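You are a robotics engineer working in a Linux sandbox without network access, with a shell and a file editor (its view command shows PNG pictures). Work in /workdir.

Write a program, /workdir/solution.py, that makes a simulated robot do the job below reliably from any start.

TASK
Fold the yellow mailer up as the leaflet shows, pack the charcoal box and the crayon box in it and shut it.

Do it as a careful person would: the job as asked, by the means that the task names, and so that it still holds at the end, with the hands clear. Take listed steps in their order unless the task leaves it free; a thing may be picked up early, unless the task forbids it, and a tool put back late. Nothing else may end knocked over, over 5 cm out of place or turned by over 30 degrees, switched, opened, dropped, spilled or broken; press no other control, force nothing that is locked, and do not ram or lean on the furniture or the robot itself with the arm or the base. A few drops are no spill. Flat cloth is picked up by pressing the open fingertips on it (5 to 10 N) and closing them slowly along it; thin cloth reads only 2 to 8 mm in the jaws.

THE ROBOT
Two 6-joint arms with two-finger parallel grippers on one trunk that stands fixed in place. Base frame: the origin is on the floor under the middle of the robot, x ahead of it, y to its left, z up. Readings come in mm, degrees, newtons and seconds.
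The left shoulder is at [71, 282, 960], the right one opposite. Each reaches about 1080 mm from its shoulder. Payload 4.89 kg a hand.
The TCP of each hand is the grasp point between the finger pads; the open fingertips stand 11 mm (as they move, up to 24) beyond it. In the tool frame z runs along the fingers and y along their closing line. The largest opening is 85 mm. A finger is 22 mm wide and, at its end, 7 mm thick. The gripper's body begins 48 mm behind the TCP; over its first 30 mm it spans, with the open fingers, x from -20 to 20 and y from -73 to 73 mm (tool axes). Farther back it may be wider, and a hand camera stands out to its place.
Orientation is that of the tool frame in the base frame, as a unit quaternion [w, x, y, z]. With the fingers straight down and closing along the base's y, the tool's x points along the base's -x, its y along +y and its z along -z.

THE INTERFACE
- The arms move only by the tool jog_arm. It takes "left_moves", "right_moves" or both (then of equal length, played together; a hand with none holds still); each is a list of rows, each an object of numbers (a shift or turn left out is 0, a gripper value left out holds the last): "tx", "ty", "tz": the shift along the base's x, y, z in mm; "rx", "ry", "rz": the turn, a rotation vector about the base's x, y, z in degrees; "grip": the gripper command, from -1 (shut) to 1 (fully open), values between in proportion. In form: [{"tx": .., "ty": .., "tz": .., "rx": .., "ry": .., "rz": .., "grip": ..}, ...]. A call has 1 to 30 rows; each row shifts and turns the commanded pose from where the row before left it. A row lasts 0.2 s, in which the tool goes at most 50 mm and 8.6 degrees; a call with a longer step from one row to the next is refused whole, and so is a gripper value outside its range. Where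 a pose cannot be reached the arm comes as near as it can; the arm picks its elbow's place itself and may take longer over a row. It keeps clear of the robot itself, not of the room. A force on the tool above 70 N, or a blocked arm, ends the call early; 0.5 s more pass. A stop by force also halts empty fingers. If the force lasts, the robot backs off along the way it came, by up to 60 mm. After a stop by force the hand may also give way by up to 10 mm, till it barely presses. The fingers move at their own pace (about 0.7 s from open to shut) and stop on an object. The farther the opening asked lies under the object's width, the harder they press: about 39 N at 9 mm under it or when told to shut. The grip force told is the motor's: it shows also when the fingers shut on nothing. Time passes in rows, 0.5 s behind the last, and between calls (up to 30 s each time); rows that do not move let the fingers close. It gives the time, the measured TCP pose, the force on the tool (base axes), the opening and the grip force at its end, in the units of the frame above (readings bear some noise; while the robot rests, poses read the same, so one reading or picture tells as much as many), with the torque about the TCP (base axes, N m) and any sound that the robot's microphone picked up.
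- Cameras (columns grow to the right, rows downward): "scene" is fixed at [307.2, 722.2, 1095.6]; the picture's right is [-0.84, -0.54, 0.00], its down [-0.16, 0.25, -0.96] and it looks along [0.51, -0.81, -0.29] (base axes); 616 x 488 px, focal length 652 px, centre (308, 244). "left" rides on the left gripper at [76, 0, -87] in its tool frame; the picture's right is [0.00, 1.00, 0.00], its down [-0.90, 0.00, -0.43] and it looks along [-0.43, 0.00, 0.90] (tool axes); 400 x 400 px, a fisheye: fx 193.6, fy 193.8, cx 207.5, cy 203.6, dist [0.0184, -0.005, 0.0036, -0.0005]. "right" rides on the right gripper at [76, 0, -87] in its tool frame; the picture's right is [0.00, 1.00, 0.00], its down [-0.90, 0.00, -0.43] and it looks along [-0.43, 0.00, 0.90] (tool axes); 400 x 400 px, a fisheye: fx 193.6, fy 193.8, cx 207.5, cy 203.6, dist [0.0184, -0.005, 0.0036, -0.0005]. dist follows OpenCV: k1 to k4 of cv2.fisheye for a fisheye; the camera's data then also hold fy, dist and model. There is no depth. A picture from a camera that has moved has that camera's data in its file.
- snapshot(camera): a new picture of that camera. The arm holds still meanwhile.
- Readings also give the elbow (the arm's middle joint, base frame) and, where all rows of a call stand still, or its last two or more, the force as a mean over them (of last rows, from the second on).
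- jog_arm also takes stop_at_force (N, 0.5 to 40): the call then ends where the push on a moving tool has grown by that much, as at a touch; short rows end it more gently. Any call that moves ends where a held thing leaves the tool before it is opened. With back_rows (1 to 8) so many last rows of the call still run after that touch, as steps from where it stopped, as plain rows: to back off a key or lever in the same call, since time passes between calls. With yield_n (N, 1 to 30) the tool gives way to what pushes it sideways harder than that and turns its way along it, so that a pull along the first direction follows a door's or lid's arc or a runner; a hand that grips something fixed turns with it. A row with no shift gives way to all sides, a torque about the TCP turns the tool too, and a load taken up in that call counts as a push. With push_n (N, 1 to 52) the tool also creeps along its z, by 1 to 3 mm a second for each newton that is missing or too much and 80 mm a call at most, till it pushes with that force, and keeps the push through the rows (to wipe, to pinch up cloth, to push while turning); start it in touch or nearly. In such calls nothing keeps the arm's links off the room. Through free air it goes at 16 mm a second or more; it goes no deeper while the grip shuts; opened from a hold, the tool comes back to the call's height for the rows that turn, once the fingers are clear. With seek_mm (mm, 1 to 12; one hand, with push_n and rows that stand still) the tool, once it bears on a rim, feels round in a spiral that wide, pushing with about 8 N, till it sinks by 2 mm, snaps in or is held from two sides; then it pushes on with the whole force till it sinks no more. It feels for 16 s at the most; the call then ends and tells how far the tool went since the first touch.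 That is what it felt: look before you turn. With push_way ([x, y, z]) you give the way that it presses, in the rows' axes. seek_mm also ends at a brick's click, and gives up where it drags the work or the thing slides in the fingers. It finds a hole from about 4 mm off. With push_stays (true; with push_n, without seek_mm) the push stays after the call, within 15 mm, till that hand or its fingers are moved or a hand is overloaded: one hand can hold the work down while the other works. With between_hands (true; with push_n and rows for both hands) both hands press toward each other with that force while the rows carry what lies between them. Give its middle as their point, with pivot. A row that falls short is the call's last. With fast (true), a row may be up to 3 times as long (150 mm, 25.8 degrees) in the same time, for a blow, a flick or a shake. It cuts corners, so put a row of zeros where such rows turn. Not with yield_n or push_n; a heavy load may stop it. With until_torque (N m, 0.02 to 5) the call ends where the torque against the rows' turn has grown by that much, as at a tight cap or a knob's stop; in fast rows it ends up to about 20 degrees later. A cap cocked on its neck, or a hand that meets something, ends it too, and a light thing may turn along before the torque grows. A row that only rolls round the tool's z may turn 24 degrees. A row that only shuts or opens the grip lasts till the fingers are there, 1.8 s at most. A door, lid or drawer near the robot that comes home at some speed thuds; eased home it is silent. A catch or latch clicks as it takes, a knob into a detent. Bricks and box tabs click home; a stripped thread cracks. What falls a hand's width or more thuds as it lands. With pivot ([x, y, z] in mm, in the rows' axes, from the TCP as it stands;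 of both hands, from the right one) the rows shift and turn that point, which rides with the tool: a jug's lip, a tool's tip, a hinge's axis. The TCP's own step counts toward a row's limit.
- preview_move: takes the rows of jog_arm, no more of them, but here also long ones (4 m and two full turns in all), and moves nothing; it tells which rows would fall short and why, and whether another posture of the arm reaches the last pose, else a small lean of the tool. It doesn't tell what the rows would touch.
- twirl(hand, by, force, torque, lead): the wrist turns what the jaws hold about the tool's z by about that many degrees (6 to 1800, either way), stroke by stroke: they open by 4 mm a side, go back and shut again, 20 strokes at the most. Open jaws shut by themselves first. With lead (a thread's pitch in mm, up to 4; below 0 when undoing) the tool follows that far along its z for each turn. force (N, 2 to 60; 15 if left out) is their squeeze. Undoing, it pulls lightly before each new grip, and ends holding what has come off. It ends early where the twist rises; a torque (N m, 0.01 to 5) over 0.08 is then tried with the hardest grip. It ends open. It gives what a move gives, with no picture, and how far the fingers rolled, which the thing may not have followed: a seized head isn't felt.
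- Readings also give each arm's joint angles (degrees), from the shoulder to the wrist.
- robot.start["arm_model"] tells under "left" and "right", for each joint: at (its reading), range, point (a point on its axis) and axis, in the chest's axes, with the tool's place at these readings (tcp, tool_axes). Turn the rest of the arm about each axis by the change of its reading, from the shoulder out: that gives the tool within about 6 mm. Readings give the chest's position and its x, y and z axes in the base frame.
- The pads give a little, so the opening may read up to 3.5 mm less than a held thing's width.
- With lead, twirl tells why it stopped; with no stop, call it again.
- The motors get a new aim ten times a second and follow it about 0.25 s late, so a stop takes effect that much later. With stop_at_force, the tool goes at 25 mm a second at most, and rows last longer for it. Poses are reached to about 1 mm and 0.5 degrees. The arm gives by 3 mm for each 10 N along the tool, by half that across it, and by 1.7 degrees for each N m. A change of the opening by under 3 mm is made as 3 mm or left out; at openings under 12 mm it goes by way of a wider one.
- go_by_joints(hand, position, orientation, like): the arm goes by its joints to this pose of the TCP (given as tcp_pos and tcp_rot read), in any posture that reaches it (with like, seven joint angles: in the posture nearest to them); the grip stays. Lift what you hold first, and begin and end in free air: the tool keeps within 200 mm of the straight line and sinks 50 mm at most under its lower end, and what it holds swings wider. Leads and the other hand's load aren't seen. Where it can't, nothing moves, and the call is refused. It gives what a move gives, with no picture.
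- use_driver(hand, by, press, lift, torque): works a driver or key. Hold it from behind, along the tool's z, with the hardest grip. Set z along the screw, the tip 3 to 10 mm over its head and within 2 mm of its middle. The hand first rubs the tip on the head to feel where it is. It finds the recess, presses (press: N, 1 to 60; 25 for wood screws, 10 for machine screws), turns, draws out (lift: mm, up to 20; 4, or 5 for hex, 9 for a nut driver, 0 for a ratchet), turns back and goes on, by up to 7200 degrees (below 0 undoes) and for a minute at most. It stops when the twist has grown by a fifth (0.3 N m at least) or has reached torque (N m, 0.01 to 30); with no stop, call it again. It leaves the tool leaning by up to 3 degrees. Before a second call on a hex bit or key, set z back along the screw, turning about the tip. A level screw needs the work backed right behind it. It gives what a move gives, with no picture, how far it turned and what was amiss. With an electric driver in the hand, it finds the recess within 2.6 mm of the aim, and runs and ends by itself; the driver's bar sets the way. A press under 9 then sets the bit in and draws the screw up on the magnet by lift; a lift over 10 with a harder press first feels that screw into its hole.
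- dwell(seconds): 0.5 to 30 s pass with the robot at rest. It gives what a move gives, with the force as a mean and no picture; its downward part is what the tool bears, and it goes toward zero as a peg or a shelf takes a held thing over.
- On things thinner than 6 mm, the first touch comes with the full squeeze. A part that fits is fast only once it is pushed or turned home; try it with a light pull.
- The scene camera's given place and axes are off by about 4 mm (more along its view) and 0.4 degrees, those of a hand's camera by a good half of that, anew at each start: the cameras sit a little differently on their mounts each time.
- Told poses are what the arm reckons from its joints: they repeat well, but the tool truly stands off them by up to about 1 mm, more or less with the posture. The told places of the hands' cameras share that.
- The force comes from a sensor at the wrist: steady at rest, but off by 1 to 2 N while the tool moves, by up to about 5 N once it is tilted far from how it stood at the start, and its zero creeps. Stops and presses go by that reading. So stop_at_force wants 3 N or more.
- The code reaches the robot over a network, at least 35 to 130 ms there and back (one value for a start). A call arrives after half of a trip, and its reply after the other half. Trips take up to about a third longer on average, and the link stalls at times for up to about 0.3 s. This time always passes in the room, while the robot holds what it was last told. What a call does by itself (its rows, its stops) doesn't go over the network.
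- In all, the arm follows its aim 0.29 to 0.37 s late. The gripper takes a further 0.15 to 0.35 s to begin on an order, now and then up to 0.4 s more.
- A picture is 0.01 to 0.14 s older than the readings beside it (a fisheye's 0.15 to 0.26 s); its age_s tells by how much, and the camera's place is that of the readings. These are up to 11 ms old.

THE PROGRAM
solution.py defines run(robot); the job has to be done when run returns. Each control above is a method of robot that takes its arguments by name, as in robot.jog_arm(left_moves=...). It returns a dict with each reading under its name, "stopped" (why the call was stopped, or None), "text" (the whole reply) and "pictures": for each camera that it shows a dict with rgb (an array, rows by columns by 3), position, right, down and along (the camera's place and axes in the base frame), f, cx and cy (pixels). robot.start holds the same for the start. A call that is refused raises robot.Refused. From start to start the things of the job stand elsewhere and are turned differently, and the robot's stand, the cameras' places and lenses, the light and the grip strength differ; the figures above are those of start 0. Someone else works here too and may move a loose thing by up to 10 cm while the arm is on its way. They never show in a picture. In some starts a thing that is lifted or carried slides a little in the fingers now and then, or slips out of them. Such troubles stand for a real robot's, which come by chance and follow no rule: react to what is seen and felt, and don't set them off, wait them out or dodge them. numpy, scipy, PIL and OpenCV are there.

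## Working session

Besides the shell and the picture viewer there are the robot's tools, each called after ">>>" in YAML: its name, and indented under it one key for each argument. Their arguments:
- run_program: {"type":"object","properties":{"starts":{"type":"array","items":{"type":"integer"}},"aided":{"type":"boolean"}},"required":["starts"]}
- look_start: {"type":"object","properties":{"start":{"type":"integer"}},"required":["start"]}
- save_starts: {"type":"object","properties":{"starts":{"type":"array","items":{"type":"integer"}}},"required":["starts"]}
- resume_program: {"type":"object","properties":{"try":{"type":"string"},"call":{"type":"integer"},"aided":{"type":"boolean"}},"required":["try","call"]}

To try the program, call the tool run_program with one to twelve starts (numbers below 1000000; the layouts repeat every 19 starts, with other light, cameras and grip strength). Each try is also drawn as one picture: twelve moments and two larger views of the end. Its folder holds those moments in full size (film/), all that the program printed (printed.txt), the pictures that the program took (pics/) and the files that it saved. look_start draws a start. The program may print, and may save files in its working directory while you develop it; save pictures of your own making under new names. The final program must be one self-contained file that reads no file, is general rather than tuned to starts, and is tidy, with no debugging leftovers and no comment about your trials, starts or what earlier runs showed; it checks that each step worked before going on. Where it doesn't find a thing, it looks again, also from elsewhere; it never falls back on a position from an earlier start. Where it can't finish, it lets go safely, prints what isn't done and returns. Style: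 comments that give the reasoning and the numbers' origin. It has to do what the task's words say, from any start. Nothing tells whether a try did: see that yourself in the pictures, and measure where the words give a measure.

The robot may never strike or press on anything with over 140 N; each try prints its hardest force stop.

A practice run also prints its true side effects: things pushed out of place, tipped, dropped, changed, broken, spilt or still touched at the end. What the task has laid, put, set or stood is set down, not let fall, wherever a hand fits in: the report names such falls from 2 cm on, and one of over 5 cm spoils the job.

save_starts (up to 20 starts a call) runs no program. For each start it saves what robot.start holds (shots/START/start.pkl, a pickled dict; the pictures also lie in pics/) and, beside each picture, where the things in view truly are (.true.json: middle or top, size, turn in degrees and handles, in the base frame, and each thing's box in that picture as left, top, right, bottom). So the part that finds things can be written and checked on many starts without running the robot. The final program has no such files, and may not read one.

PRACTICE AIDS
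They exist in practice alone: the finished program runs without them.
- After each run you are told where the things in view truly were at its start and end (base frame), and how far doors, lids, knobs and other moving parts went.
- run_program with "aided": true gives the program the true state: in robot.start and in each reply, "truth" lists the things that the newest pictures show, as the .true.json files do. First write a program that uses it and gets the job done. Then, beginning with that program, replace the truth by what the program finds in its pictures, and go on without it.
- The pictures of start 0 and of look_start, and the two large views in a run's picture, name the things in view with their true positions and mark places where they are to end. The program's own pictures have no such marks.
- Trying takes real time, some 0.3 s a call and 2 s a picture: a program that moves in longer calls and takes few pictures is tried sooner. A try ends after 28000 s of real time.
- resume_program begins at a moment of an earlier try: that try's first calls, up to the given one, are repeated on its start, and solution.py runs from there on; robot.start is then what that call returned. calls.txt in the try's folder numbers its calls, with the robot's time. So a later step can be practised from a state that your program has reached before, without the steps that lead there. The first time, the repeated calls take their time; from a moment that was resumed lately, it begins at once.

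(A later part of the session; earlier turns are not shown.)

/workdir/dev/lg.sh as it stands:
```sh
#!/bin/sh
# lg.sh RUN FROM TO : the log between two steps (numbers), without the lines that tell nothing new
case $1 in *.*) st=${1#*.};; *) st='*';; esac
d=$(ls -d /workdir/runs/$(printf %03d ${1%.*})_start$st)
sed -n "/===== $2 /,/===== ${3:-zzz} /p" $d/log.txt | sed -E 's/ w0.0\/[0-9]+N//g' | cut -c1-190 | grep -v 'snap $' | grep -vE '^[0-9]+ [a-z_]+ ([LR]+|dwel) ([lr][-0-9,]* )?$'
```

```bash
cd /workdir && for r in 41.10 41.12 41.1; do echo "######## $r"; dev/lg.sh $r 7 9 | sed -E 's/ (ch|cr)=[-0-9,t]+//g'; done
```

```text
######## 41.10
===== 7 raise the left side 156
158 nudge L l1,0,3 r7,1,24 B=90
159 nudge L l2,-1,3 r6,1,24 B=81
161 lift_edge L l1,-1,4 r7,1,26 
162 lift_edge L l-3,-1,4 r7,1,26 
163 lift_edge L l-6,-1,1 r7,1,26 Li=8 Lt=8
164 lift_edge L l-4,-1,4 r7,1,26 Li=40 Lt=14
165 lift_edge L r6,0,26 Li=15 Lt=-1
167 raise_side L r6,1,26 F=74 Lfe=78 Li=28 Lo=60 Lt=8
168 raise_side L r6,1,25 Lfe=73 Li=17 Lt=1
   FIT mailer 0.74 653.7,-8.4,275.9 err 0.7,-0.4,-0.1 F=114(+40) Lfe=88(+14) Lo=25(-34) Lt=2(+0) Li=20(+3) Rfe=88(+6)
===== 8 roll in the left wall 172
173 curl_in L r6,1,26 Lo=27
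174 curl_in L l-1,-3,2 r5,1,26 F=73 Lfe=82 Li=23 Lo=71 Lt=5
175 curl_in L l-3,-2,2 r6,1,26 Lbe=103 Lfe=97 Li=25 Lo=92 Lt=8
176 curl_in L w20.1/2N l0,-2,8 r6,1,26 Lbe=108 Lfe=98 Li=36 Lo=93 Lt=14
177 curl_in L w24.1/2N l1,-1,8 r6,1,26 Lbe=100 Lfe=96 Li=39 Lo=92 Lt=36
178 curl_in L w25.2/3N l0,-3,11 r5,1,25 Lbe=91 Lo=90 Lt=60
179 curl_in L w20.1/4N l0,-2,13 r5,1,26 F=74 Lfe=93 Li=78 Lt=55
180 curl_in L w35.4/5N l-3,0,6 r5,1,26 Lbe=90 Lfe=90 Li=107 Lo=89 Lt=43 Ltab=55,13.5
181 roll_side L w29.9/10N l-4,-4,14 r4,2,25 @=654,-8,-85 F=75 Lbe=94 Lfe=93 Li=112 Lo=91 Lt=41 Ltab=58,11.4
182 roll_side L w26.9/12N l-3,-3,11 r4,3,25 Lbe=91 Lfe=91 Li=114 Lo=90 Lt=42 Ltab=61,10.0
183 roll_side L w23.5/13N l-1,-3,7 r4,3,25 @=654,-7,-85 F=76 Lbe=90 Lfe=89 Li=116 Lt=45 Ltab=65,8.5
184 roll_side L w20.7/14N r4,2,26 Lt=48 Ltab=69,7.1
185 roll_side L w15.0/12N l3,-2,-3 r3,1,26 F=77 Lfe=90 Li=123 Lt=49 Ltab=76,5.1
186 roll_side L w11.6/15N l-2,-2,-7 r2,2,26 @=655,-7,-85 F=78 Lt=53 Ltab=81,4.1
187 roll_side L w11.2/14N l-2,-2,-8 r2,2,26 @=655,-7,-85,t1 Li=122 Lt=54 Ltab=81,4.0 Ro=1
188 roll_side L w11.2/14N l-3,-1,-8 r2,2,26 @=655,-7,-85,t2 F=79 Ltab=82,4.0 Ro=2
189 roll_side L w10.9/14N l-8,-3,2 r2,2,25 @=655,-7,-85 Lt=55 Ltab=82,3.9 Ro=1
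190 roll_side L w10.5/13N l-10,-4,13 r2,3,25 F=80 Li=121 Lt=56 Ltab=83,3.7
191 roll_side L w9.9/12N l-10,-4,17 r2,3,25 Lt=58 Ltab=84,3.5
192 roll_side L w9.9/12N l-11,-4,24 r2,4,24 Li=120
193 roll_side L w9.5/12N l-12,-5,34 r2,4,24 Li=119 Lt=60 Ltab=84,3.3
194 roll_side L w9.5/11N l-12,-5,44 r2,4,24 F=81 Li=117 Lt=63 Ltab=85,3.0
195 roll_side L w9.5/11N l-6,-5,-1 r2,2,25 Ltab=85,3.1
196 roll_side L w16.7/4N l-6,0,2 r3,1,26 Lbe=91 Lfe=91 Lt=52 Ltab=73,5.2
197 roll_side L w14.3/4N l-4,1,4 r4,1,26 Lbe=90 Lfe=90 Li=118 Lt=53 Ltab=76,4.6
198 roll_side L w9.5/12N l-8,1,0 r3,1,26 Li=120 Lt=59 Ltab=84,3.4
199 roll_side L w9.2/17N l-9,-1,15 r3,2,25 Lt=60 Ltab=85,3.3
200 roll_side L w9.2/17N l-10,-1,24 r3,2,25 Li=119 Lt=61 Ltab=85,3.2
201 roll_side L w9.5/17N l-10,-1,25 r3,2,25 Ltab=84,3.2
202 roll_side L w9.5/17N l-11,-2,30 r3,2,24 Li=118
203 roll_side L w9.5/17N l-12,-2,39 r3,3,24 Li=116 Lt=64 Ltab=85,2.9
204 roll_side L w9.5/18N l-12,-2,48 r3,4,24 B=82 F=82 Li=113 Lt=67 Ltab=85,2.6
205 roll_side L w9.5/17N l-6,-2,4 r4,1,26 Li=112 Lt=68 Ltab=85,2.5
206 roll_side L l-1,-2,6 r3,2,25 B=81 Li=105 Lt=62 Ltab=70,4.7
207 roll_side L r4,2,25 F=81 Lbe=89 Lfe=79 Li=72 Lo=50 Lt=37
   FIT mailer 0.75 655.8,-8.0,275.2 err 0.8,-1.0,0.2 F=115(+34) Lfe=88(+8) Lo=49(-2) Lt=41(+4) Li=62(-11) Rfe=88(+6)
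--- AGAIN roll in the left wall
213 curl_in L r3,1,25 F=78 Lfe=89 Lo=88
214 curl_in L r3,1,26 B=80 Lbe=91 Li=79 Lt=40
215 curl_in L r3,1,26 Lbe=90 Li=102 Lo=89 Lt=51 Ltab=57,11.6
216 roll_side L l-1,2,11 r3,1,25 Lbe=93 Lfe=93 Li=108 Lo=91 Lt=48 Ltab=61,9.1
217 roll_side L w23.1/3N l-2,0,10 r3,1,25 Lbe=91 Lfe=92 Li=112 Lt=49 Ltab=65,7.5
218 roll_side L w18.7/3N l-2,0,5 r3,1,26 F=79 Lbe=90 Lfe=90 Li=117 Lo=90 Lt=50 Ltab=71,6.0
219 roll_side L w16.0/2N l0,0,3 r3,1,26 Li=120 Lt=49 Ltab=74,5.4 STOP stopped in row 4 (left hand): the held thing left the tool; the commanded pose is now the 
220 roll_side L w16.0/2N l-1,1,4 r3,1,26 Lt=50 Ltab=75,5.2
221 roll_side L w11.6/8N l-1,-2,-3 r3,1,26 F=80 Li=122 Lt=55 Ltab=81,4.0
222 roll_side L w9.5/12N l-3,-1,-8 r3,0,27 Li=121 Lt=58 Ltab=84,3.5
223 roll_side L w9.2/12N l-5,-2,4 r3,2,25 Li=120 Lt=59 Ltab=84,3.4
224 roll_side L w9.2/13N l-5,-3,14 r3,2,25 Lt=60 Ltab=84,3.3
225 roll_side L w9.2/12N l-6,-3,18 r3,2,25 Li=119 Ltab=85,3.3
226 roll_side L w9.5/12N l-7,-4,26 r3,3,24 B=81 F=81
227 roll_side L w9.5/12N l-8,-5,35 r3,3,24 Li=118 Lt=62 Ltab=84,3.2
228 roll_side L w9.5/12N l-9,-5,44 r3,3,24 Li=114 Lt=66 Ltab=85,2.7
229 roll_side L w9.5/12N r3,1,25 B=82 F=82 Li=115 Lt=65 Ltab=85,2.8
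230 roll_side L w15.6/2N r3,1,26 B=81 Lt=56 Ltab=75,4.6
231 roll_side L w10.9/3N r3,1,26 Li=120 Lt=57 Ltab=82,3.6
232 roll_side L w9.2/13N l-2,-1,-7 r3,0,26 Lt=60 Ltab=84,3.4
233 roll_side L w9.2/17N l-6,-2,8 r3,1,25 Ltab=85,3.3
234 roll_side L w9.2/17N l-6,-3,18 r3,2,25 Li=119
235 roll_side L w9.2/16N l-7,-4,24 r3,2,25 Lt=61 Ltab=85,3.2
236 roll_side L w9.2/16N l-7,-3,26 r3,2,25 Li=118 Lt=62 Ltab=85,3.1
237 roll_side L w9.5/17N l-8,-5,34 r3,3,24 Li=116 Lt=64 Ltab=84,2.9
238 roll_side L w9.5/18N l-9,-5,44 r3,3,24 B=82 Li=113 Lt=67 Ltab=85,2.6
239 roll_side L w9.5/17N l-1,0,3 r3,1,26 
240 roll_side L l0,1,6 r3,1,26 B=81 Li=105 Lt=62 Ltab=71,4.8
241 roll_side L r3,1,25 F=81 Lbe=89 Lfe=80 Li=73 Lo=51 Lt=38
   FIT mailer 0.64 655.8,-8.1,275.1 err 0.8,-1.1,0.1 F=115(+34) Lfe=88(+8) Lo=49(-2) Lt=38(+0) Li=65(-8) Rfe=88(+6)
--- AGAIN roll in the left wall
247 curl_in L r3,1,26 F=78 Lfe=89 Lo=89
248 curl_in L l1,-1,3 r2,1,26 B=80 Lbe=91 Li=78 Lt=40
249 curl_in L w32.6/3N l-3,-2,2 r2,1,26 Lbe=89 Lfe=90 Li=103 Lo=90 Lt=51 Ltab=58,11.1
250 roll_side L l-2,-2,4 r2,1,26 Lbe=93 Lfe=93 Li=109 Lo=91 Lt=49 Ltab=62,8.8 STOP stopped in row 12 (left hand): the held thing left the tool; the commanded pose is now the
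251 roll_side L w27.2/2N l-6,-1,12 r3,1,26 Lbe=94 Li=108 Ltab=61,8.8
252 roll_side L w23.5/3N l-4,0,8 r3,1,26 Lbe=93 Lfe=92 Li=112 Ltab=65,7.5
253 roll_side L w20.1/3N l-3,-2,5 r3,1,26 F=79 Lbe=91 Lfe=91 Li=116 Lo=90 Ltab=70,6.3
254 roll_side L w16.3/3N l-3,-1,0 r3,1,26 Lbe=90 Lfe=90 Li=119 Lt=50 Ltab=74,5.2
255 roll_side L r1,2,24 @=655,-7,-86 F=80 Li=120 Lt=54 Ltab=78,4.3
256 roll_side L w9.5/12N l-5,0,2 r2,2,25 Li=121 Lt=57 Ltab=84,3.6
257 roll_side L w9.2/12N l-5,-1,15 r2,3,25 Li=120 Lt=59 Ltab=84,3.4
258 roll_side L w9.2/12N l-5,-1,17 r2,3,24 Lt=60 Ltab=85,3.3
259 roll_side L w9.2/11N l-5,-1,20 r2,3,24 B=81 Ltab=84,3.3
260 roll_side L w9.5/12N l-6,-1,28 r2,4,24 F=81 Li=119 Ltab=85,3.3
261 roll_side L w9.5/12N l-7,-1,37 r2,4,24 Li=117 Lt=63 Ltab=85,3.0
262 roll_side L w9.5/12N l-8,-4,48 r2,4,23 Li=113 Lt=67 Ltab=85,2.6
263 roll_side L w9.5/12N l-1,2,3 r2,2,25 B=82 F=82 Li=114 Lt=66 Ltab=85,2.7
264 roll_side L w16.0/2N l-3,1,0 r2,2,25 B=81 Li=115 Lt=56 Ltab=75,4.6
265 roll_side L w9.9/5N l-4,-1,0 r2,2,25 Li=120 Lt=58 Ltab=83,3.5
266 roll_side L w9.2/21N l-6,0,8 r2,2,25 Lt=59 Ltab=84,3.4
267 roll_side L w9.2/21N l-7,-3,18 r2,3,25 Lt=60 Ltab=85,3.3
268 roll_side L w9.2/21N l-8,-4,29 r2,3,24 Li=119 Lt=61 Ltab=84,3.2
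269 roll_side L w9.5/21N l-8,-2,29 r2,3,24 Li=118 Lt=62 Ltab=84,3.1
270 roll_side L w9.5/21N l-8,-2,39 r2,4,24 B=82 Li=115 Lt=65 Ltab=85,2.8
271 roll_side L w9.5/21N l-8,-3,48 r2,4,24 Li=112 Lt=68 Ltab=84,2.5
272 roll_side L w9.5/22N l-2,-2,3 r3,2,26 Ltab=85,2.4
273 roll_side L l-1,1,5 r2,2,25 B=81 Li=105 Lt=61 Ltab=70,5.0
274 roll_side L r3,2,25 F=81 Lbe=89 Lfe=80 Li=73 Lo=52 Lt=39
   FIT mailer 0.64 655.5,-7.7,275.0 err 0.5,-0.7,1.0 F=115(+34) Lfe=88(+8) Lo=50(-2) Lt=39(+0) Li=65(-8) Rfe=88(+6)
--- AGAIN roll in the left wall
280 curl_in L r2,2,25 F=78 Lfe=89 Lo=88
281 curl_in L r2,2,25 B=80 Lbe=91 Li=77 Lt=41
282 curl_in L r2,2,25 Lbe=89 Lfe=90 Li=102 Lo=90 Lt=52 Ltab=58,10.9
283 roll_side L l-1,-1,12 r2,2,25 F=79 Lbe=92 Lfe=93 Li=106 Lo=91 Lt=50 Ltab=61,9.0
284 roll_side L w23.5/2N l-3,0,3 r2,2,25 Lfe=92 Li=112 Lt=51 Ltab=67,6.7 STOP stopped in row 4 (left hand): the held thing left the tool; the commanded pose is now the 
285 roll_side L w23.5/2N l-4,-2,4 r2,2,25 Lbe=93 Li=111 Ltab=66,6.9
286 roll_side L w19.0/3N l-3,-2,-1 r2,2,26 Lbe=91 Lfe=91 Li=115 Lt=52 Ltab=71,5.6
287 roll_side L w16.0/3N l-3,-2,0 r2,2,26 F=80 Lbe=90 Lfe=90 Li=119 Lo=90 Lt=51 Ltab=75,5.1
288 roll_side L w10.5/7N l-3,-1,-3 r2,2,26 Li=120 Lt=57 Ltab=83,3.6
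289 roll_side L w9.2/12N l-2,-1,-7 r2,1,26 Li=121 Lt=59 Ltab=84,3.4
290 roll_side L w9.2/12N l-5,-2,6 r2,2,25 Li=120 Lt=60 Ltab=85,3.4
291 roll_side L w9.2/11N l-6,-3,16 r2,2,25 Ltab=85,3.3
292 roll_side L w9.2/12N l-7,-3,18 r2,3,25 B=81 Li=119
293 roll_side L w9.5/12N l-7,-5,26 r2,3,24 F=81
294 roll_side L w9.5/12N l-7,-2,35 r2,3,24 Li=118 Lt=62 Ltab=85,3.1
295 roll_side L w9.5/12N l-9,-5,44 r2,4,24 Li=114 Lt=66 Ltab=85,2.7
296 roll_side L w9.5/12N l-1,0,5 r2,2,25 B=82 F=82 Ltab=85,2.8
297 roll_side L r2,1,26 @=654,-7,-86 Lt=58 Ltab=75,4.4
298 roll_side L w10.5/4N r2,1,26 Li=120 Ltab=83,3.5
299 roll_side L w9.2/11N l-3,-3,-4 r2,1,26 Lt=60 Ltab=84,3.3
300 roll_side L w9.2/16N l-5,-1,10 r2,2,25 @=655,-7,-86 Ltab=85,3.3
301 roll_side L w9.2/17N l-7,-5,20 r2,3,25 Li=119 Lt=61 Ltab=85,3.2
302 roll_side L w9.2/17N l-7,-2,24 r2,3,25 Li=118 Ltab=84,3.2
303 roll_side L w9.5/17N l-7,-2,28 r2,3,25 Li=117 Lt=63 Ltab=85,3.1
304 roll_side L w9.5/18N l-8,-3,37 r2,3,24 Li=114 Lt=66 Ltab=85,2.7
305 roll_side L w9.5/18N l-9,-4,47 r2,4,24 Li=111 Lt=69 Ltab=85,2.4
306 roll_side L w9.5/18N l-2,0,4 r2,2,26 Ltab=85,2.3
307 roll_side L l-2,1,5 r2,2,26 Li=102 Lt=65 Ltab=71,4.3
308 roll_side L r2,1,26 B=81 F=81 Lbe=89 Lfe=80 Li=73 Lo=52 Lt=39
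309 view_from L r2,2,26 @=654,-7,-86
   FIT mailer 0.63 656.1,-8.1,275.2 err 2.1,-1.1,1.2 F=116(+35) Lfe=88(+8) Lo=50(-2) Lt=34(-5) Li=73(+0) Rfe=88(+6)
313 withdraw L r3,2,25 Rw=3
314 withdraw R @=653,-7,-86
######## 41.12
===== 7 raise the left side 140
142 nudge L l-3,-3,0 r2,-4,25 F=92
143 nudge L r2,-5,25 F=83
144 nudge L l-4,2,3 r2,-4,25 
145 nudge L l-4,2,3 r2,-5,25 B=88
146 nudge L l-4,2,3 r2,-5,25 B=81
148 lift_edge L l0,1,4 r1,-4,25 
149 lift_edge L l-7,1,2 r2,-4,25 
150 lift_edge L l-7,1,1 r2,-4,25 Li=8 Lt=8
151 lift_edge L l-5,0,4 r2,-4,25 Li=40 Lt=14
152 lift_edge L r2,-4,25 Li=15 Lt=-1
153 get_under L l-3,1,2 r2,-4,25 
154 raise_side L l-4,0,2 r2,-4,25 Li=26 Lo=62 Lt=7
155 raise_side L l-4,2,2 r2,-4,25 Li=17 Lt=1
   FIT mailer 0.86 647.7,2.0,271.1 err 1.7,-1.0,0.1 Lo=25(-37) Lt=4(+3) Li=20(+3)
===== 8 roll in the left wall 159
160 curl_in L l-4,1,2 r2,-3,24 Lo=28
161 curl_in L l-4,2,2 r2,-4,24 Li=22 Lo=71 Lt=5
162 curl_in L l-6,1,3 r2,-4,25 Lbe=96 Lfe=98 Li=26 Lo=91 Lt=9
163 curl_in L l-6,1,7 r2,-4,24 Lbe=104 Lfe=107 Li=35 Lo=92 Lt=15
164 curl_in L w23.7/2N l-3,1,8 r2,-3,24 Lbe=94 Lfe=95 Li=39 Lo=91 Lt=40
165 curl_in L w24.4/4N l-4,0,10 r2,-3,24 Lbe=90 Lfe=90 Lo=90 Lt=62
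166 curl_in L w20.7/12N l-6,3,2 r2,-3,24 Lbe=89 Lfe=89 Li=95 Lo=88 Lt=52
167 curl_in L r2,-3,24 F=82 Lbe=90 Lfe=90 Li=91 Lo=90 Lt=62 Ltab=56,10.2
168 roll_side L w26.9/3N l-4,0,8 r3,-1,24 @=647,3,-90 Lbe=94 Lfe=95 Li=99 Lo=91 Lt=59 Ltab=61,7.7
169 roll_side L w22.8/4N l-4,1,7 r3,-2,24 Lbe=93 Lfe=94 Li=103 Ltab=66,6.0
170 roll_side L w19.1/2N l-3,2,1 r3,-2,24 Lbe=92 Lfe=93 Li=107 Ltab=70,4.9
171 roll_side L w15.2/3N l-4,1,-4 r3,-2,24 Lbe=91 Lfe=92 Li=112 Lt=60 Ltab=76,3.9
172 roll_side L w14.7/2N r3,-2,24 Lbe=90 Lfe=90 Li=115 Lo=90 Lt=58 Ltab=77,4.1 STOP stopped in row 4 (left hand): the held thing left the tool; the commanded pose is now the 
173 roll_side L w10.8/2N l-1,-3,-3 r3,-2,24 Li=119 Ltab=82,3.5
174 roll_side L w9.2/18N l-3,-2,-4 r3,-2,24 Li=120 Lt=60 Ltab=84,3.4
175 roll_side L w9.2/13N l-4,-3,8 r3,-1,24 Li=119 Ltab=84,3.3
176 roll_side L w9.2/14N l-5,-3,14 r2,0,23 Lt=61 Ltab=85,3.2
177 roll_side L w9.7/13N l-6,-1,15 r2,-1,25 Li=118 Ltab=84,3.2
178 roll_side L w9.7/14N l-6,-1,22 r2,-1,25 Li=117 Lt=63 Ltab=84,3.0
179 roll_side L w9.7/14N l-6,-1,33 r2,0,25 B=82 Li=112 Lt=68 Ltab=84,2.5
180 roll_side L w9.7/14N l-7,-3,41 r2,0,24 Li=107 Lt=73 Ltab=85,1.9
181 roll_side L w9.7/15N l-2,-4,-2 r2,-1,26 Li=106 Lt=74 Ltab=85,1.8
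182 roll_side L w15.6/2N l-3,0,-2 r2,-2,26 Li=108 Lt=64 Ltab=75,3.6
183 roll_side L w9.7/3N l-3,1,-4 r2,-2,26 Li=116 Lt=63 Ltab=84,3.0
184 roll_side L w9.2/29N l-5,0,6 r2,-1,26 Li=117 Ltab=85,3.0
185 roll_side L w9.2/29N l-6,-1,16 r2,-1,25 Ltab=84,3.0
186 roll_side L w9.7/29N l-6,-2,26 r2,0,25 Li=116 Lt=64 Ltab=85,3.0
187 roll_side L w9.7/29N l-7,-3,33 r2,0,24 Li=115 Lt=65 Ltab=85,2.8
188 roll_side L w9.7/30N l-8,-3,37 r2,0,25 Li=114 Lt=66 Ltab=85,2.7
189 roll_side L w9.7/31N l-8,-4,45 r2,1,24 Li=110 Lt=70 Ltab=85,2.2
190 roll_side L w9.7/31N l0,-3,-2 r2,-1,26 Li=109 Lt=71 Ltab=85,2.1
191 roll_side L r2,-2,26 B=81 Li=102 Lt=64 Ltab=70,4.8
192 roll_side L r3,-2,26 Lbe=89 Lfe=88 Li=71 Lo=51 Lt=40
   FIT mailer 0.61 649.4,0.9,270.9 err 2.4,-2.1,0.9 Lo=77(+26) Lt=100(+60) Li=100(+29)
--- AGAIN roll in the left wall
197 curl_in L l-3,1,2 r1,-1,24 
198 curl_in L l-6,2,2 r2,-1,24 Lfe=90 Li=70 Lo=90
199 curl_in L l-4,1,3 r3,-1,24 @=647,2,-90 Lbe=90 Li=76 Lt=44
200 curl_in L w33.6/2N l-3,1,2 r3,-1,24 Li=98 Lt=55 Ltab=57,10.7
201 roll_side L w27.6/2N l-6,2,8 r4,-1,24 @=648,2,-90 B=80 Lbe=94 Lfe=95 Li=103 Lo=91 Lt=54 Ltab=61,8.4
202 roll_side L w22.8/4N l-6,3,7 r4,-1,24 B=81 Lbe=93 Lfe=93 Li=108 Lt=55 Ltab=66,6.5
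203 roll_side L w19.6/3N l-4,1,2 r4,-1,24 B=80 Lbe=92 Lfe=92 Li=110 Lt=56 Ltab=70,5.3
204 roll_side L w15.2/3N l-3,1,-2 r4,-1,24 B=81 Lbe=91 Lfe=91 Li=114 Lo=90 Lt=57 Ltab=76,4.2
205 roll_side L w11.3/2N l-2,0,-4 r4,-1,24 Lbe=90 Lfe=90 Li=118 Lt=59 Ltab=82,3.5 STOP stopped in row 4 (left hand): the held thing left the tool; the commanded pose is now the 
206 roll_side L w11.3/2N l-2,-3,-4 r4,-1,24 
207 roll_side L w9.2/19N l-3,-2,-2 r4,-1,24 Li=120 Lt=60 Ltab=84,3.4
208 roll_side L w9.2/18N l-5,-5,8 r4,0,23 Ltab=85,3.3
209 roll_side L w9.2/18N l-7,-6,18 r4,-1,25 Li=119 Lt=61 Ltab=84,3.2
210 roll_side L w9.2/18N l-7,-3,20 r4,-1,25 Li=118 Lt=62 Ltab=85,3.1
211 roll_side L w9.7/18N l-7,-3,25 r4,0,25 Li=117 Lt=63 Ltab=85,3.0
212 roll_side L w9.7/19N l-7,-4,33 r4,0,24 Li=114 Lt=66 Ltab=84,2.7
213 roll_side L w9.7/19N l-8,-4,43 r4,0,24 B=82 Li=111 Lt=70 Ltab=85,2.3
214 roll_side L w9.7/19N r4,-2,26 Li=110
215 roll_side L w15.2/3N l-3,1,-5 r4,-2,26 Lt=62 Ltab=76,3.8
216 roll_side L w9.7/4N l-3,0,-3 r5,-2,27 B=81 Li=118 Ltab=85,3.1
217 roll_side L w9.2/29N l-5,-3,5 r4,-1,26 Ltab=84,3.2
218 roll_side L w9.2/29N l-6,-4,15 r5,-1,26 
219 roll_side L w9.2/29N l-7,-5,25 r4,0,25 Ltab=85,3.1
220 roll_side L w9.2/30N l-7,-3,31 r4,0,25 Li=116 Lt=63 Ltab=84,3.0
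221 roll_side L w9.7/29N l-8,-4,36 r4,0,25 Li=115 Lt=65 Ltab=85,2.8
222 roll_side L w9.7/30N l-8,-4,46 r4,0,24 B=82 Li=111 Lt=69 Ltab=85,2.4
223 roll_side L w9.7/30N r5,-1,26 Li=110 Lt=70 Ltab=85,2.3
224 roll_side L r4,-1,26 Li=101 Lt=66 Ltab=71,4.3
225 roll_side L r5,-1,26 B=81 Lbe=89 Lfe=88 Li=71 Lo=52 Lt=40
   FIT mailer 0.60 649.4,0.8,270.4 err 1.4,-1.2,0.4 Lo=77(+25) Lt=96(+56) Li=104(+33)
--- AGAIN roll in the left wall
230 curl_in L l-3,1,2 r4,-2,26 
231 curl_in L l-5,1,2 r4,-2,26 Lfe=89 Lo=88
232 curl_in L l-5,0,3 r4,-2,26 Lbe=90 Lfe=90 Li=75 Lo=90 Lt=43
233 curl_in L w33.6/2N r4,-1,26 F=81 Li=98 Lt=54 Ltab=57,10.8
234 roll_side L w26.9/3N l-5,-1,10 r4,-1,26 B=80 Lbe=94 Lfe=94 Li=104 Lo=91 Ltab=61,8.2
235 roll_side L w22.3/2N l-2,-3,-2 r4,-1,26 Lbe=93 Lfe=93 Li=108 Lt=55 Ltab=67,6.3 STOP stopped in row 4 (left hand): the held thing left the tool; the commanded pose is now the 
236 roll_side L w22.3/2N l-4,-3,7 r4,-1,26 Lbe=92 Lfe=92 Li=107 Ltab=66,6.4
237 roll_side L w19.1/2N l-4,-2,-1 r4,-1,26 Lfe=91 Li=110 Lo=90 Lt=57 Ltab=71,5.1
238 roll_side L w14.7/3N l-3,0,-3 r4,-1,26 Lbe=90 Lfe=90 Li=115 Ltab=77,4.1
239 roll_side L w10.3/3N l-3,0,-2 r4,-1,26 B=81 Li=119 Lt=58 Ltab=82,3.5
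240 roll_side L w9.2/19N l-4,1,-5 r4,-1,26 Li=120 Lt=59 Ltab=84,3.4
241 roll_side L w9.2/19N l-5,0,6 r4,-1,26 Lt=60 Ltab=84,3.3
242 roll_side L w9.2/19N l-6,-1,16 r4,0,25 Li=119 Ltab=85,3.3
243 roll_side L w9.2/20N l-6,-1,21 r4,0,25 Li=118 Lt=61 Ltab=84,3.2
244 roll_side L w9.2/20N l-6,-2,26 r4,0,25 Lt=62 Ltab=85,3.1
245 roll_side L w9.7/20N l-7,-2,35 r4,0,24 Li=115 Lt=64 Ltab=85,2.9
246 roll_side L w9.7/20N l-7,-3,45 r4,1,24 B=82 F=82 Li=112 Lt=68 Ltab=85,2.5
247 roll_side L w9.7/20N r4,-1,26 
248 roll_side L w15.6/3N l-3,-1,-3 r4,-1,26 B=81 Li=111 Lt=60 Ltab=75,4.0
249 roll_side L w9.9/3N l-3,-1,-4 r4,-1,26 Li=118 Lt=61 Ltab=83,3.3
250 roll_side L w9.2/24N l-5,-1,4 r4,-1,26 Lt=62 Ltab=85,3.2
251 roll_side L w9.2/24N l-6,-2,15 r4,0,25 Ltab=84,3.2
252 roll_side L w9.2/24N l-7,-3,25 r4,0,25 Li=117 Ltab=85,3.1
253 roll_side L w9.2/24N l-8,-3,26 r4,0,24 Li=116 Lt=64 Ltab=84,3.0
254 roll_side L w9.7/24N l-8,-4,36 r4,1,24 B=82 Li=114 Lt=66 Ltab=84,2.7
255 roll_side L w9.7/25N l-9,-4,45 r4,1,24 Li=111 Lt=69 Ltab=85,2.3
256 roll_side L w9.7/25N r4,-1,26 Li=110 Lt=70
257 roll_side L r4,-1,26 Li=100 Lt=67 Ltab=71,4.1
258 roll_side L r4,-1,24 B=81 Lbe=89 Lfe=88 Li=72 Lo=52 Lt=40
   FIT mailer 0.52 649.9,0.4,270.8 err 1.9,-1.6,0.8 Lo=76(+24) Lt=96(+56) Li=104(+32)
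264 withdraw R @=647,2,-90
   FIT mailer 0.60 647.9,3.1,269.9 err 0.9,1.1,-0.1 Lo=130(+78) Lt=82(+42) Li=97(+25) Rbe=93(+5)
   FIT mailer 0.59 648.2,3.0,269.9 err 1.2,1.0,-0.1 Lo=126(+74) Lt=82(+42) Li=97(+25) Rbe=93(+5)
######## 41.1
===== 7 raise the left side 140
141 nudge L l4,3,4 r2,-4,24 
142 nudge L l4,3,3 r2,-4,24 B=87
143 nudge L l5,2,3 r2,-4,24 B=81
145 lift_edge L l-2,-2,8 r2,-4,24 
146 lift_edge L l-5,0,3 r2,-4,24 
147 lift_edge L l-5,0,1 r2,-4,24 Li=8 Lt=8
148 lift_edge L l-5,-2,4 r2,-4,24 Li=39 Lt=14
149 lift_edge L r2,-3,24 Li=15 Lt=-1
151 raise_side L r2,-3,24 Li=26 Lo=62 Lt=7
152 raise_side L r2,-3,24 Li=17 Lo=30 Lt=1
   FIT mailer 0.64 656.5,1.4,273.9 err 6.5,-1.6,1.9 F=101(+21) Lo=26(-4) Lt=4(+3) Li=19(+2)
===== 8 roll in the left wall 156
158 curl_in L r1,-3,24 Lfe=85 Li=21 Lo=73 Lt=4
159 curl_in L r2,-3,24 Lbe=105 Lfe=102 Li=26 Lo=92 Lt=10
160 curl_in L l0,1,7 r2,-3,24 Lbe=108 Lfe=105 Li=35 Lo=93 Lt=18
161 curl_in L w24.9/2N l1,2,7 r2,-2,24 Lbe=105 Lfe=102 Li=38 Lo=92 Lt=39
162 curl_in L w24.4/2N l-1,1,10 r2,-2,24 Lbe=101 Lfe=99 Li=36 Lt=67
163 curl_in L w20.9/9N l1,0,11 r2,-3,26 Lbe=97 Lfe=98 Li=58 Lo=91 Lt=71
164 curl_in L w34.8/3N l-4,1,4 r1,-2,26 F=80 Lbe=94 Lfe=95 Li=85 Lt=66 Ltab=55,9.7
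165 roll_side L w28.4/3N l-8,4,13 r2,-1,25 @=651,3,-88 Lbe=95 Li=94 Lt=63 Ltab=60,7.4
166 roll_side L w24.4/3N l-7,5,12 r3,-1,25 Lbe=94 Lfe=94 Li=100 Lt=61 Ltab=65,6.2
167 roll_side L w20.0/3N l-6,0,2 r3,-1,26 Lbe=93 Lfe=93 Li=107 Lt=60 Ltab=71,4.7
168 roll_side L w16.5/3N l-7,1,-1 r3,-1,26 Lbe=92 Lfe=92 Li=110 Ltab=74,4.1
169 roll_side L w11.2/3N l-5,1,-4 r3,-1,26 F=81 Lbe=90 Lfe=90 Li=118 Lo=90 Lt=59 Ltab=82,3.5
170 roll_side L w9.7/11N l-6,0,-7 r2,-1,26 Li=120 Lt=60 Ltab=85,3.3
171 roll_side L w9.7/11N l-7,1,7 r3,0,25 Li=119
172 roll_side L w9.9/11N l-9,0,14 r3,0,25 Lt=61 Ltab=85,3.2
173 roll_side L w9.9/11N l-9,0,18 r3,0,25 Ltab=84,3.2
174 roll_side L w9.9/12N l-10,-1,28 r3,1,24 Li=116 Lt=63 Ltab=84,3.0
175 roll_side L w9.9/12N l-10,0,38 r2,1,24 B=82 F=82 Li=113 Lt=67 Ltab=85,2.6
176 roll_side L w10.3/12N l-10,0,48 r2,1,24 Li=109 Lt=71 Ltab=85,2.1
177 roll_side L w10.3/12N l-2,4,1 r2,-1,26 Li=110 Lt=70 Ltab=84,2.2
178 roll_side L w16.1/2N l-4,0,0 r3,-1,26 Li=112 Lt=59 Ltab=75,4.2
179 roll_side L w9.7/8N l-6,2,-3 r3,-1,25 Li=119 Lt=60 Ltab=85,3.3
180 roll_side L w9.9/16N l-7,1,8 r3,-1,25 Lt=61 Ltab=85,3.2
181 roll_side L w9.9/16N l-9,0,18 r3,0,24 Ltab=84,3.2
182 roll_side L w9.9/16N l-9,0,21 r3,0,25 Li=118 Lt=62 Ltab=85,3.1
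183 roll_side L w9.9/16N l-9,-1,29 r3,0,24 Li=113 Lt=67 Ltab=85,2.6
184 roll_side L w10.3/17N l-9,-1,39 r2,1,24 Li=110 Lt=70 Ltab=85,2.3
185 roll_side L w10.3/16N l-10,1,47 r3,1,24 Li=105 Lt=75 Ltab=85,1.7
186 roll_side L w10.3/17N l-1,4,2 r3,-1,25 B=83 F=83 Li=104 Lt=76 Ltab=85,1.6
187 roll_side L l-2,3,3 r3,-1,25 B=82 Li=105 Lt=74 Ltab=83,1.8
188 roll_side L r4,-1,26 Li=106 Ltab=83,1.9
189 view_from L r3,-1,25 Lt=73 Ltab=83,2.0
   FIT mailer 0.73 652.4,3.5,271.3 err 1.4,0.5,-0.7 F=101(+19) Lo=91(+1) Lt=82(+9) Li=97(-9)
--- AGAIN roll in the left wall
193 roll_side L r2,0,25 Lt=72 Ltab=83,2.1
194 roll_side L l-4,-5,13 r2,0,25 B=81 F=82 Lbe=91 Lfe=91 Li=98 Lt=59 Ltab=60,8.3
195 roll_side L l-2,3,0 r2,-1,26 Lbe=90 Lfe=90 Li=104 Lt=60 Ltab=68,5.7 STOP stopped in row 4 (left hand): the held thing left the tool; the commanded pose is now the 
196 roll_side L l-3,0,1 r3,0,26 Ltab=68,5.5
197 roll_side L r3,0,25 Lbe=89 Lfe=89 Li=107 Lo=89 Ltab=72,5.0 STOP stopped in row 4 (left hand): the held thing left the tool; the commanded pose is now the 
198 roll_side L r3,0,26 Ltab=72,4.9
199 roll_side L r3,-1,26 Lbe=90 Lfe=90 Li=112 Lo=90 Lt=61 Ltab=77,3.8
200 roll_side L r3,-1,26 Li=117 Lt=62 Ltab=84,3.1
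201 roll_side L w9.2/9N l-3,1,9 r2,0,25 Ltab=85,3.1
202 roll_side L w9.2/9N l-3,1,12 r2,0,25 Li=116 Lt=63 Ltab=84,3.0
203 roll_side L w9.2/9N l-3,1,17 r2,0,25 Li=115 Lt=65 Ltab=85,2.8
204 roll_side L w9.2/10N l-4,1,26 r2,0,24 B=82 Li=111 Lt=69 Ltab=85,2.4
205 roll_side L w9.7/10N l-4,0,35 r2,1,24 Li=107 Lt=73 Ltab=85,1.9
206 roll_side L w9.7/9N l-2,-1,44 r2,2,24 B=83 F=83 Li=100 Lt=80 Ltab=85,1.2 HEARD click, click
207 roll_side L w9.7/9N l-2,3,1 r3,-1,26 B=87 F=87 Li=99 Lt=81 Ltab=85,1.0
208 roll_side L l-1,1,3 r2,-1,26 B=88 F=88 Lt=80 Ltab=83,1.2
   FIT mailer 0.89 652.2,3.4,271.6 err 1.2,0.4,-0.4 Lfe=83(-6) Lo=89(-1) Lt=82(+2) Li=97(-2)
===== 9 raise the right side 213
```

```bash
cd /workdir && for d in runs/041_start* runs/039_start*; do echo "## ${d#runs/}"; grep -B3 -E 'roll_side.*HEARD' $d/log.txt | sed -E 's/ (ch|cr)=[-0-9,t]+//g; s/roll_side //; s/ (B|F|[LR][bf]e)=[0-9]+//g; s/ @=[-0-9,t]+//' | grep -v '^--' | cut -c1-110; done | head -150
```

```text
## 041_start0
200 L w9.7/16N l-5,1,22 r1,-1,24 Li=108 Lt=72 Ltab=85,2.0
201 L w9.7/16N l-5,0,24 r1,-1,24 Li=106 Lt=74 Ltab=85,1.8
202 L w9.7/16N l-6,0,33 r1,-1,24 Li=103 Lt=78 Ltab=85,1.4
203 L w9.7/16N l-5,1,43 r1,0,24 Li=99 Lt=81 Ltab=85,1.0 HEARD click, click
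245 R l-2,-5,25 Ri=109 Ro=90 Rt=69 Rtab=83,2.4
246 R w9.7/14N l-2,-4,25 r2,-2,-6 Ri=107 Rt=73 Rtab=85,1.9
247 R w9.7/14N l-2,-4,24 r3,-6,7 
248 R w9.7/15N l-2,-3,24 r4,-6,15 Ri=100 Rt=80 Rtab=85,1.1 HEARD click, click
## 041_start1
203 L w9.2/9N l-3,1,17 r2,0,25 Li=115 Lt=65 Ltab=85,2.8
204 L w9.2/10N l-4,1,26 r2,0,24 Li=111 Lt=69 Ltab=85,2.4
205 L w9.7/10N l-4,0,35 r2,1,24 Li=107 Lt=73 Ltab=85,1.9
206 L w9.7/9N l-2,-1,44 r2,2,24 Li=100 Lt=80 Ltab=85,1.2 HEARD click, click
249 R w14.3/12N l-2,-4,26 r-5,5,0 Ri=100 Rt=73 Rtab=77,2.6
250 R w9.7/12N l-2,-4,26 r1,3,-4 Ri=108 Ro=90 Rt=72 Rtab=85,2.0
251 R w9.7/12N l-2,-3,25 r1,2,10 Ri=107 Rt=74 Rtab=85,1.9
252 R w9.7/12N l-2,-3,25 r2,2,16 Ri=100 Rt=80 Rtab=85,1.1 HEARD click, click
## 041_start10
## 041_start11
175 L w9.6/19N l-5,-3,14 r2,-1,24 
176 L w9.6/19N l-6,-3,22 r2,0,24 Li=108 Lt=72 Ltab=85,2.0
177 L w9.6/11N l-6,-1,21 r1,-1,24 Li=104 Lt=76 Ltab=85,1.6
178 L w9.6/11N l-6,-3,29 r2,0,24 Li=100 Lt=80 Ltab=85,1.1 HEARD click, click
220 R w12.0/6N l-4,-6,26 Ri=107 Ro=90 Rt=69 Rtab=80,2.5
221 R w9.6/11N l-4,-6,26 r3,0,-6 Ri=110 Rt=70 Rtab=85,2.3
222 R w9.6/10N l-4,-5,26 r4,0,7 Rt=71 Rtab=85,2.2
223 R w9.6/11N l-4,-5,26 r4,-1,14 Ri=100 Rt=80 Rtab=85,1.1 HEARD click, click
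## 041_start12
## 041_start13
182 L w9.7/11N l-1,2,16 r1,-3,23 Li=109 Lt=71 Ltab=85,2.1
183 L w9.7/11N l-2,2,19 r0,-4,25 Li=108 Lt=72
184 L w9.7/11N l-2,1,28 r0,-3,25 Li=105 Lt=75 Ltab=85,1.7
185 L w9.7/11N l-2,1,36 r0,-3,25 Li=100 Lt=80 Ltab=85,1.2 HEARD click, click
225 R w22.0/11N l-4,0,23 r-3,1,5 Ri=76 Rt=87 Rtab=66,2.9
226 R w18.3/13N l-4,-2,26 r-2,0,3 Ri=88 Rt=80 Rtab=71,2.8
227 R w9.9/2N l-4,-3,26 Ri=103 Rt=77 Rtab=84,1.6
228 R w9.7/14N l-4,-2,26 r2,0,8 Ri=100 Rt=81 Rtab=85,1.1 HEARD click, click
## 041_start15
183 L w9.4/13N l-6,-1,14 r2,-1,23 Li=111 Lt=69 Ltab=85,2.3
184 L w9.4/13N l-7,0,16 r2,-1,23 Li=110 Lt=70
185 L w9.4/14N l-8,-1,25 r3,1,25 Li=107 Lt=73 Ltab=85,1.9
186 L w9.4/13N l-8,-3,34 r3,1,24 Li=101 Lt=80 Ltab=85,1.2 HEARD click, click
236 R w10.8/3N l-3,-3,25 r1,5,-2 Ri=109 Rt=69 Rtab=82,2.4
237 R w9.4/13N l-3,-3,25 r2,2,-5 Ri=107 Rt=73 Rtab=85,1.9
238 R w9.4/13N l-3,-3,25 r4,1,9 Rt=74
239 R w10.1/14N l-2,-2,24 r4,1,14 Ri=99 Rt=81 Rtab=85,1.0 HEARD click, click
## 041_start16
188 L w9.7/9N l-5,0,17 r1,-1,23 Li=110 Lt=70 Ltab=85,2.2
189 L w9.7/10N l-5,0,26 r0,-1,25 Li=107 Lt=73 Ltab=85,1.9
190 L w9.7/10N l-6,0,34 r0,0,25 Li=101 Lt=79 Ltab=85,1.2
191 L w9.7/10N l-6,0,44 r0,0,24 Li=96 Lt=85 Ltab=85,0.6 HEARD click, click
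234 R w11.6/5N l-3,-4,24 Ri=107 Rt=70 Rtab=81,2.5
235 R w9.7/14N l-3,-4,24 r0,-3,-2 Ri=110 Rtab=85,2.3
236 R w9.7/13N l-2,-3,24 r2,-3,12 Rtab=84,2.2
237 R w10.1/14N l-3,-3,24 r4,-3,18 Li=95 Ri=100 Rt=80 Rtab=85,1.1 HEARD click, click
## 041_start17
219 L w9.6/35N l-4,-4,29 r2,-1,24 Ltab=85,2.0
220 L w9.6/34N l-4,-2,38 r3,0,24 Li=106 Lt=74 Ltab=85,1.9
221 L w9.6/35N l-4,-3,44 r2,0,24 Li=101 Lt=79 Ltab=85,1.2
222 L w9.6/35N l-4,-2,44 r2,0,24 Li=97 Lt=83 Ltab=85,0.8 HEARD click, click
265 R w10.7/2N l-3,-2,24 r3,3,1 Ri=109 Rt=69 Rtab=82,2.4
266 R w9.6/19N l-3,-2,25 r4,2,-4 Ri=108 Rt=72 Rtab=85,2.0
267 R w9.6/18N l-3,-1,24 r4,1,11 Rt=73
268 R w9.6/19N l-3,-1,24 r4,0,19 Ri=101 Rt=80 Rtab=85,1.2 HEARD click, click
## 041_start18
185 L w9.7/12N l-3,-1,16 r2,-2,24 Li=108 Lt=73 Ltab=85,2.0
186 L w9.7/11N l-4,-2,25 r1,-2,24 Li=106 Lt=74 Ltab=85,1.8
187 L w9.7/12N l-4,-2,32 r1,-1,23 Li=101 Lt=80 Ltab=85,1.2
188 L w9.7/11N l-5,-1,41 r2,-2,25 Li=95 Lt=85 Ltab=85,0.6 HEARD click, click
232 R w9.7/18N l-4,-5,25 Ri=108 Rt=73 Rtab=85,2.0
233 R w9.7/19N l-4,-5,24 r3,-2,11 
234 R w9.7/19N l-4,-4,24 r5,-3,20 Ri=103 Rt=78 Rtab=85,1.4
235 R w9.7/19N l-4,-3,24 r5,-3,27 Lt=84 Ri=100 Rt=81 Rtab=85,1.0 HEARD click, click
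## 041_start7
176 L w9.7/9N l-6,2,14 r2,-1,24 Li=109 Lt=71 Ltab=84,2.2
177 L w9.7/9N l-5,0,22 r2,0,24 Li=108 Lt=73 Ltab=85,2.0
178 L w9.7/9N l-5,1,31 r1,0,24 Li=102 Lt=79 Ltab=85,1.3
179 L w9.7/9N l-8,-2,42 r1,1,23 Li=96 Lt=85 Ltab=85,0.6 HEARD click, click
221 R w15.2/12N l-1,-3,25 r-4,1,-1 Ri=98 Rt=74 Rtab=75,2.7
222 R w9.7/9N l-1,-2,25 r2,0,-3 Ri=108 Ro=90 Rt=72 Rtab=85,2.0
223 R w9.7/9N l-1,-2,24 r3,-2,10 Ri=102 Rt=78 Rtab=85,1.3
224 R w9.7/9N l-1,-2,24 r3,-2,14 Lt=84 Ri=101 Rt=80 Rtab=85,1.2 HEARD click, click
## 041_start9
185 L w9.6/12N l-2,-1,16 r4,-2,26 Li=109 Lt=71 Ltab=85,2.2
186 L w9.6/14N l-4,-2,22 r4,-1,26 Lt=72 Ltab=85,2.1
187 L w9.6/14N l-4,-2,31 r4,-1,25 Li=105 Lt=75 Ltab=85,1.7
188 L w9.6/14N l-5,-3,40 r4,0,25 Li=100 Lt=80 Ltab=85,1.2 HEARD click, click
230 R w10.2/2N l-2,-2,24 r4,2,-2 Ri=109 Ro=90 Rt=69 Rtab=83,2.4
231 R w9.6/18N l-1,-2,24 r6,2,-6 Ri=107 Rt=73 Rtab=85,1.9
232 R w9.6/12N l-2,-2,24 r6,-1,6 
233 R w9.6/13N l-3,-3,26 r7,-2,16 Ri=100 Rt=80 Rtab=85,1.1 HEARD click, click
## 039_start2
185 L w9.5/5N l-8,-1,15 r2,-3,25 Li=111 Lt=68 Ltab=84,2.4
186 L w9.5/5N l-9,-2,22 r2,-3,24 Li=109 Lt=70 Ltab=84,2.2
187 L w9.5/6N l-9,-1,29 r2,-2,24 Li=105 Lt=74 Ltab=84,1.8
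188 L w9.5/6N l-7,-3,36 r2,-2,24 Li=100 Lt=80 Ltab=84,1.2 HEARD click, click
241 R w10.5/9N l-2,-4,24 r2,-1,4 Ri=110 Rtab=83,2.4
242 R w10.5/8N l-1,-2,25 r4,0,12 
243 R w10.5/9N l-1,-2,25 r4,1,14 
244 R w9.5/7N l-1,-2,25 r6,0,12 Ri=100 Rt=80 Rtab=85,1.1 HEARD click, click
## 039_start3
192 L w9.5/6N l-7,-1,14 r2,-2,24 Li=109 Lt=71 Ltab=85,2.2
193 L w9.5/6N l-6,-2,21 r2,-2,24 Li=106 Lt=74 Ltab=85,1.8
194 L w9.5/6N l-6,-2,28 r2,-1,24 Li=101 Lt=79 Ltab=85,1.3
195 L w9.5/7N l-6,-2,35 r2,-1,24 Li=97 Lt=84 Ltab=85,0.7 HEARD click, click
238 R w10.8/8N l-2,-4,25 r2,3,5 Ri=109 Rt=69 Rtab=82,2.4
239 R w10.4/7N l-2,-4,25 r3,2,11 Ri=110 Rtab=83,2.4
240 R w10.4/8N l-2,-4,25 r2,1,10 
241 R w9.5/5N l-2,-4,25 r5,1,12 Ri=100 Rt=80 Rtab=85,1.1 HEARD click, click
## 039_start4
174 L w9.7/6N l-1,2,7 r2,-1,24 Li=108 Lt=72 Ltab=85,2.1
175 L w9.7/5N l-1,2,12 r2,-1,24 Li=107 Lt=73 Ltab=85,2.0
176 L w9.7/6N l1,1,18 r2,0,24 Li=104 Lt=77 Ltab=85,1.6
177 L w9.7/6N l-1,1,24 r2,0,25 Li=95 Lt=86 Ltab=85,0.5 HEARD click, click
## 039_start5
210 L w9.6/7N l-6,0,10 r2,-1,24 Li=109 Lt=71 Ltab=85,2.2
211 L w9.6/6N l-6,-1,16 r2,0,24 Li=108 Lt=72 Ltab=85,2.0
212 L w9.6/7N l-6,-1,24 r2,0,24 Li=103 Lt=77 Ltab=85,1.5
213 L w9.9/7N l-4,0,31 r2,0,23 Li=100 Lt=80 Ltab=85,1.1 HEARD click, click
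257 R w10.2/10N l-1,-2,23 r1,1,12 
258 R w10.2/10N l-3,-6,26 r1,1,15 
259 R w10.2/9N l-3,-5,26 r3,-2,16 
260 R w9.9/8N l-3,-5,26 r3,-2,19 Ri=100 Rt=81 Rtab=85,1.0 HEARD click, click
## 039_start6
## 039_start8
206 L w9.6/5N l-2,-1,4 r2,-2,25 Li=110 Lt=70 Ltab=85,2.3
207 L w9.6/4N l-1,1,10 r2,-2,25 Li=109 Lt=71 Ltab=85,2.1
208 L w9.6/5N l-3,-1,16 r1,-1,24 Li=103 Lt=77 Ltab=84,1.5
209 L w9.6/5N l-2,-2,24 r1,-1,24 Li=100 Lt=80 Ltab=85,1.1 HEARD click, click
251 R w14.1/9N l-2,-5,24 r-1,2,6 Ri=102 Ro=90 Rt=72 Rtab=78,2.6
252 R w10.2/9N l-2,-5,24 r1,4,6 Ri=109 Rt=69 Rtab=83,2.4
253 R w10.2/9N l-2,-4,23 r1,2,11 Ri=110
254 R w9.6/7N l-3,-4,25 r3,0,10 Ri=99 Rt=81 Rtab=85,1.0 HEARD click, click
```

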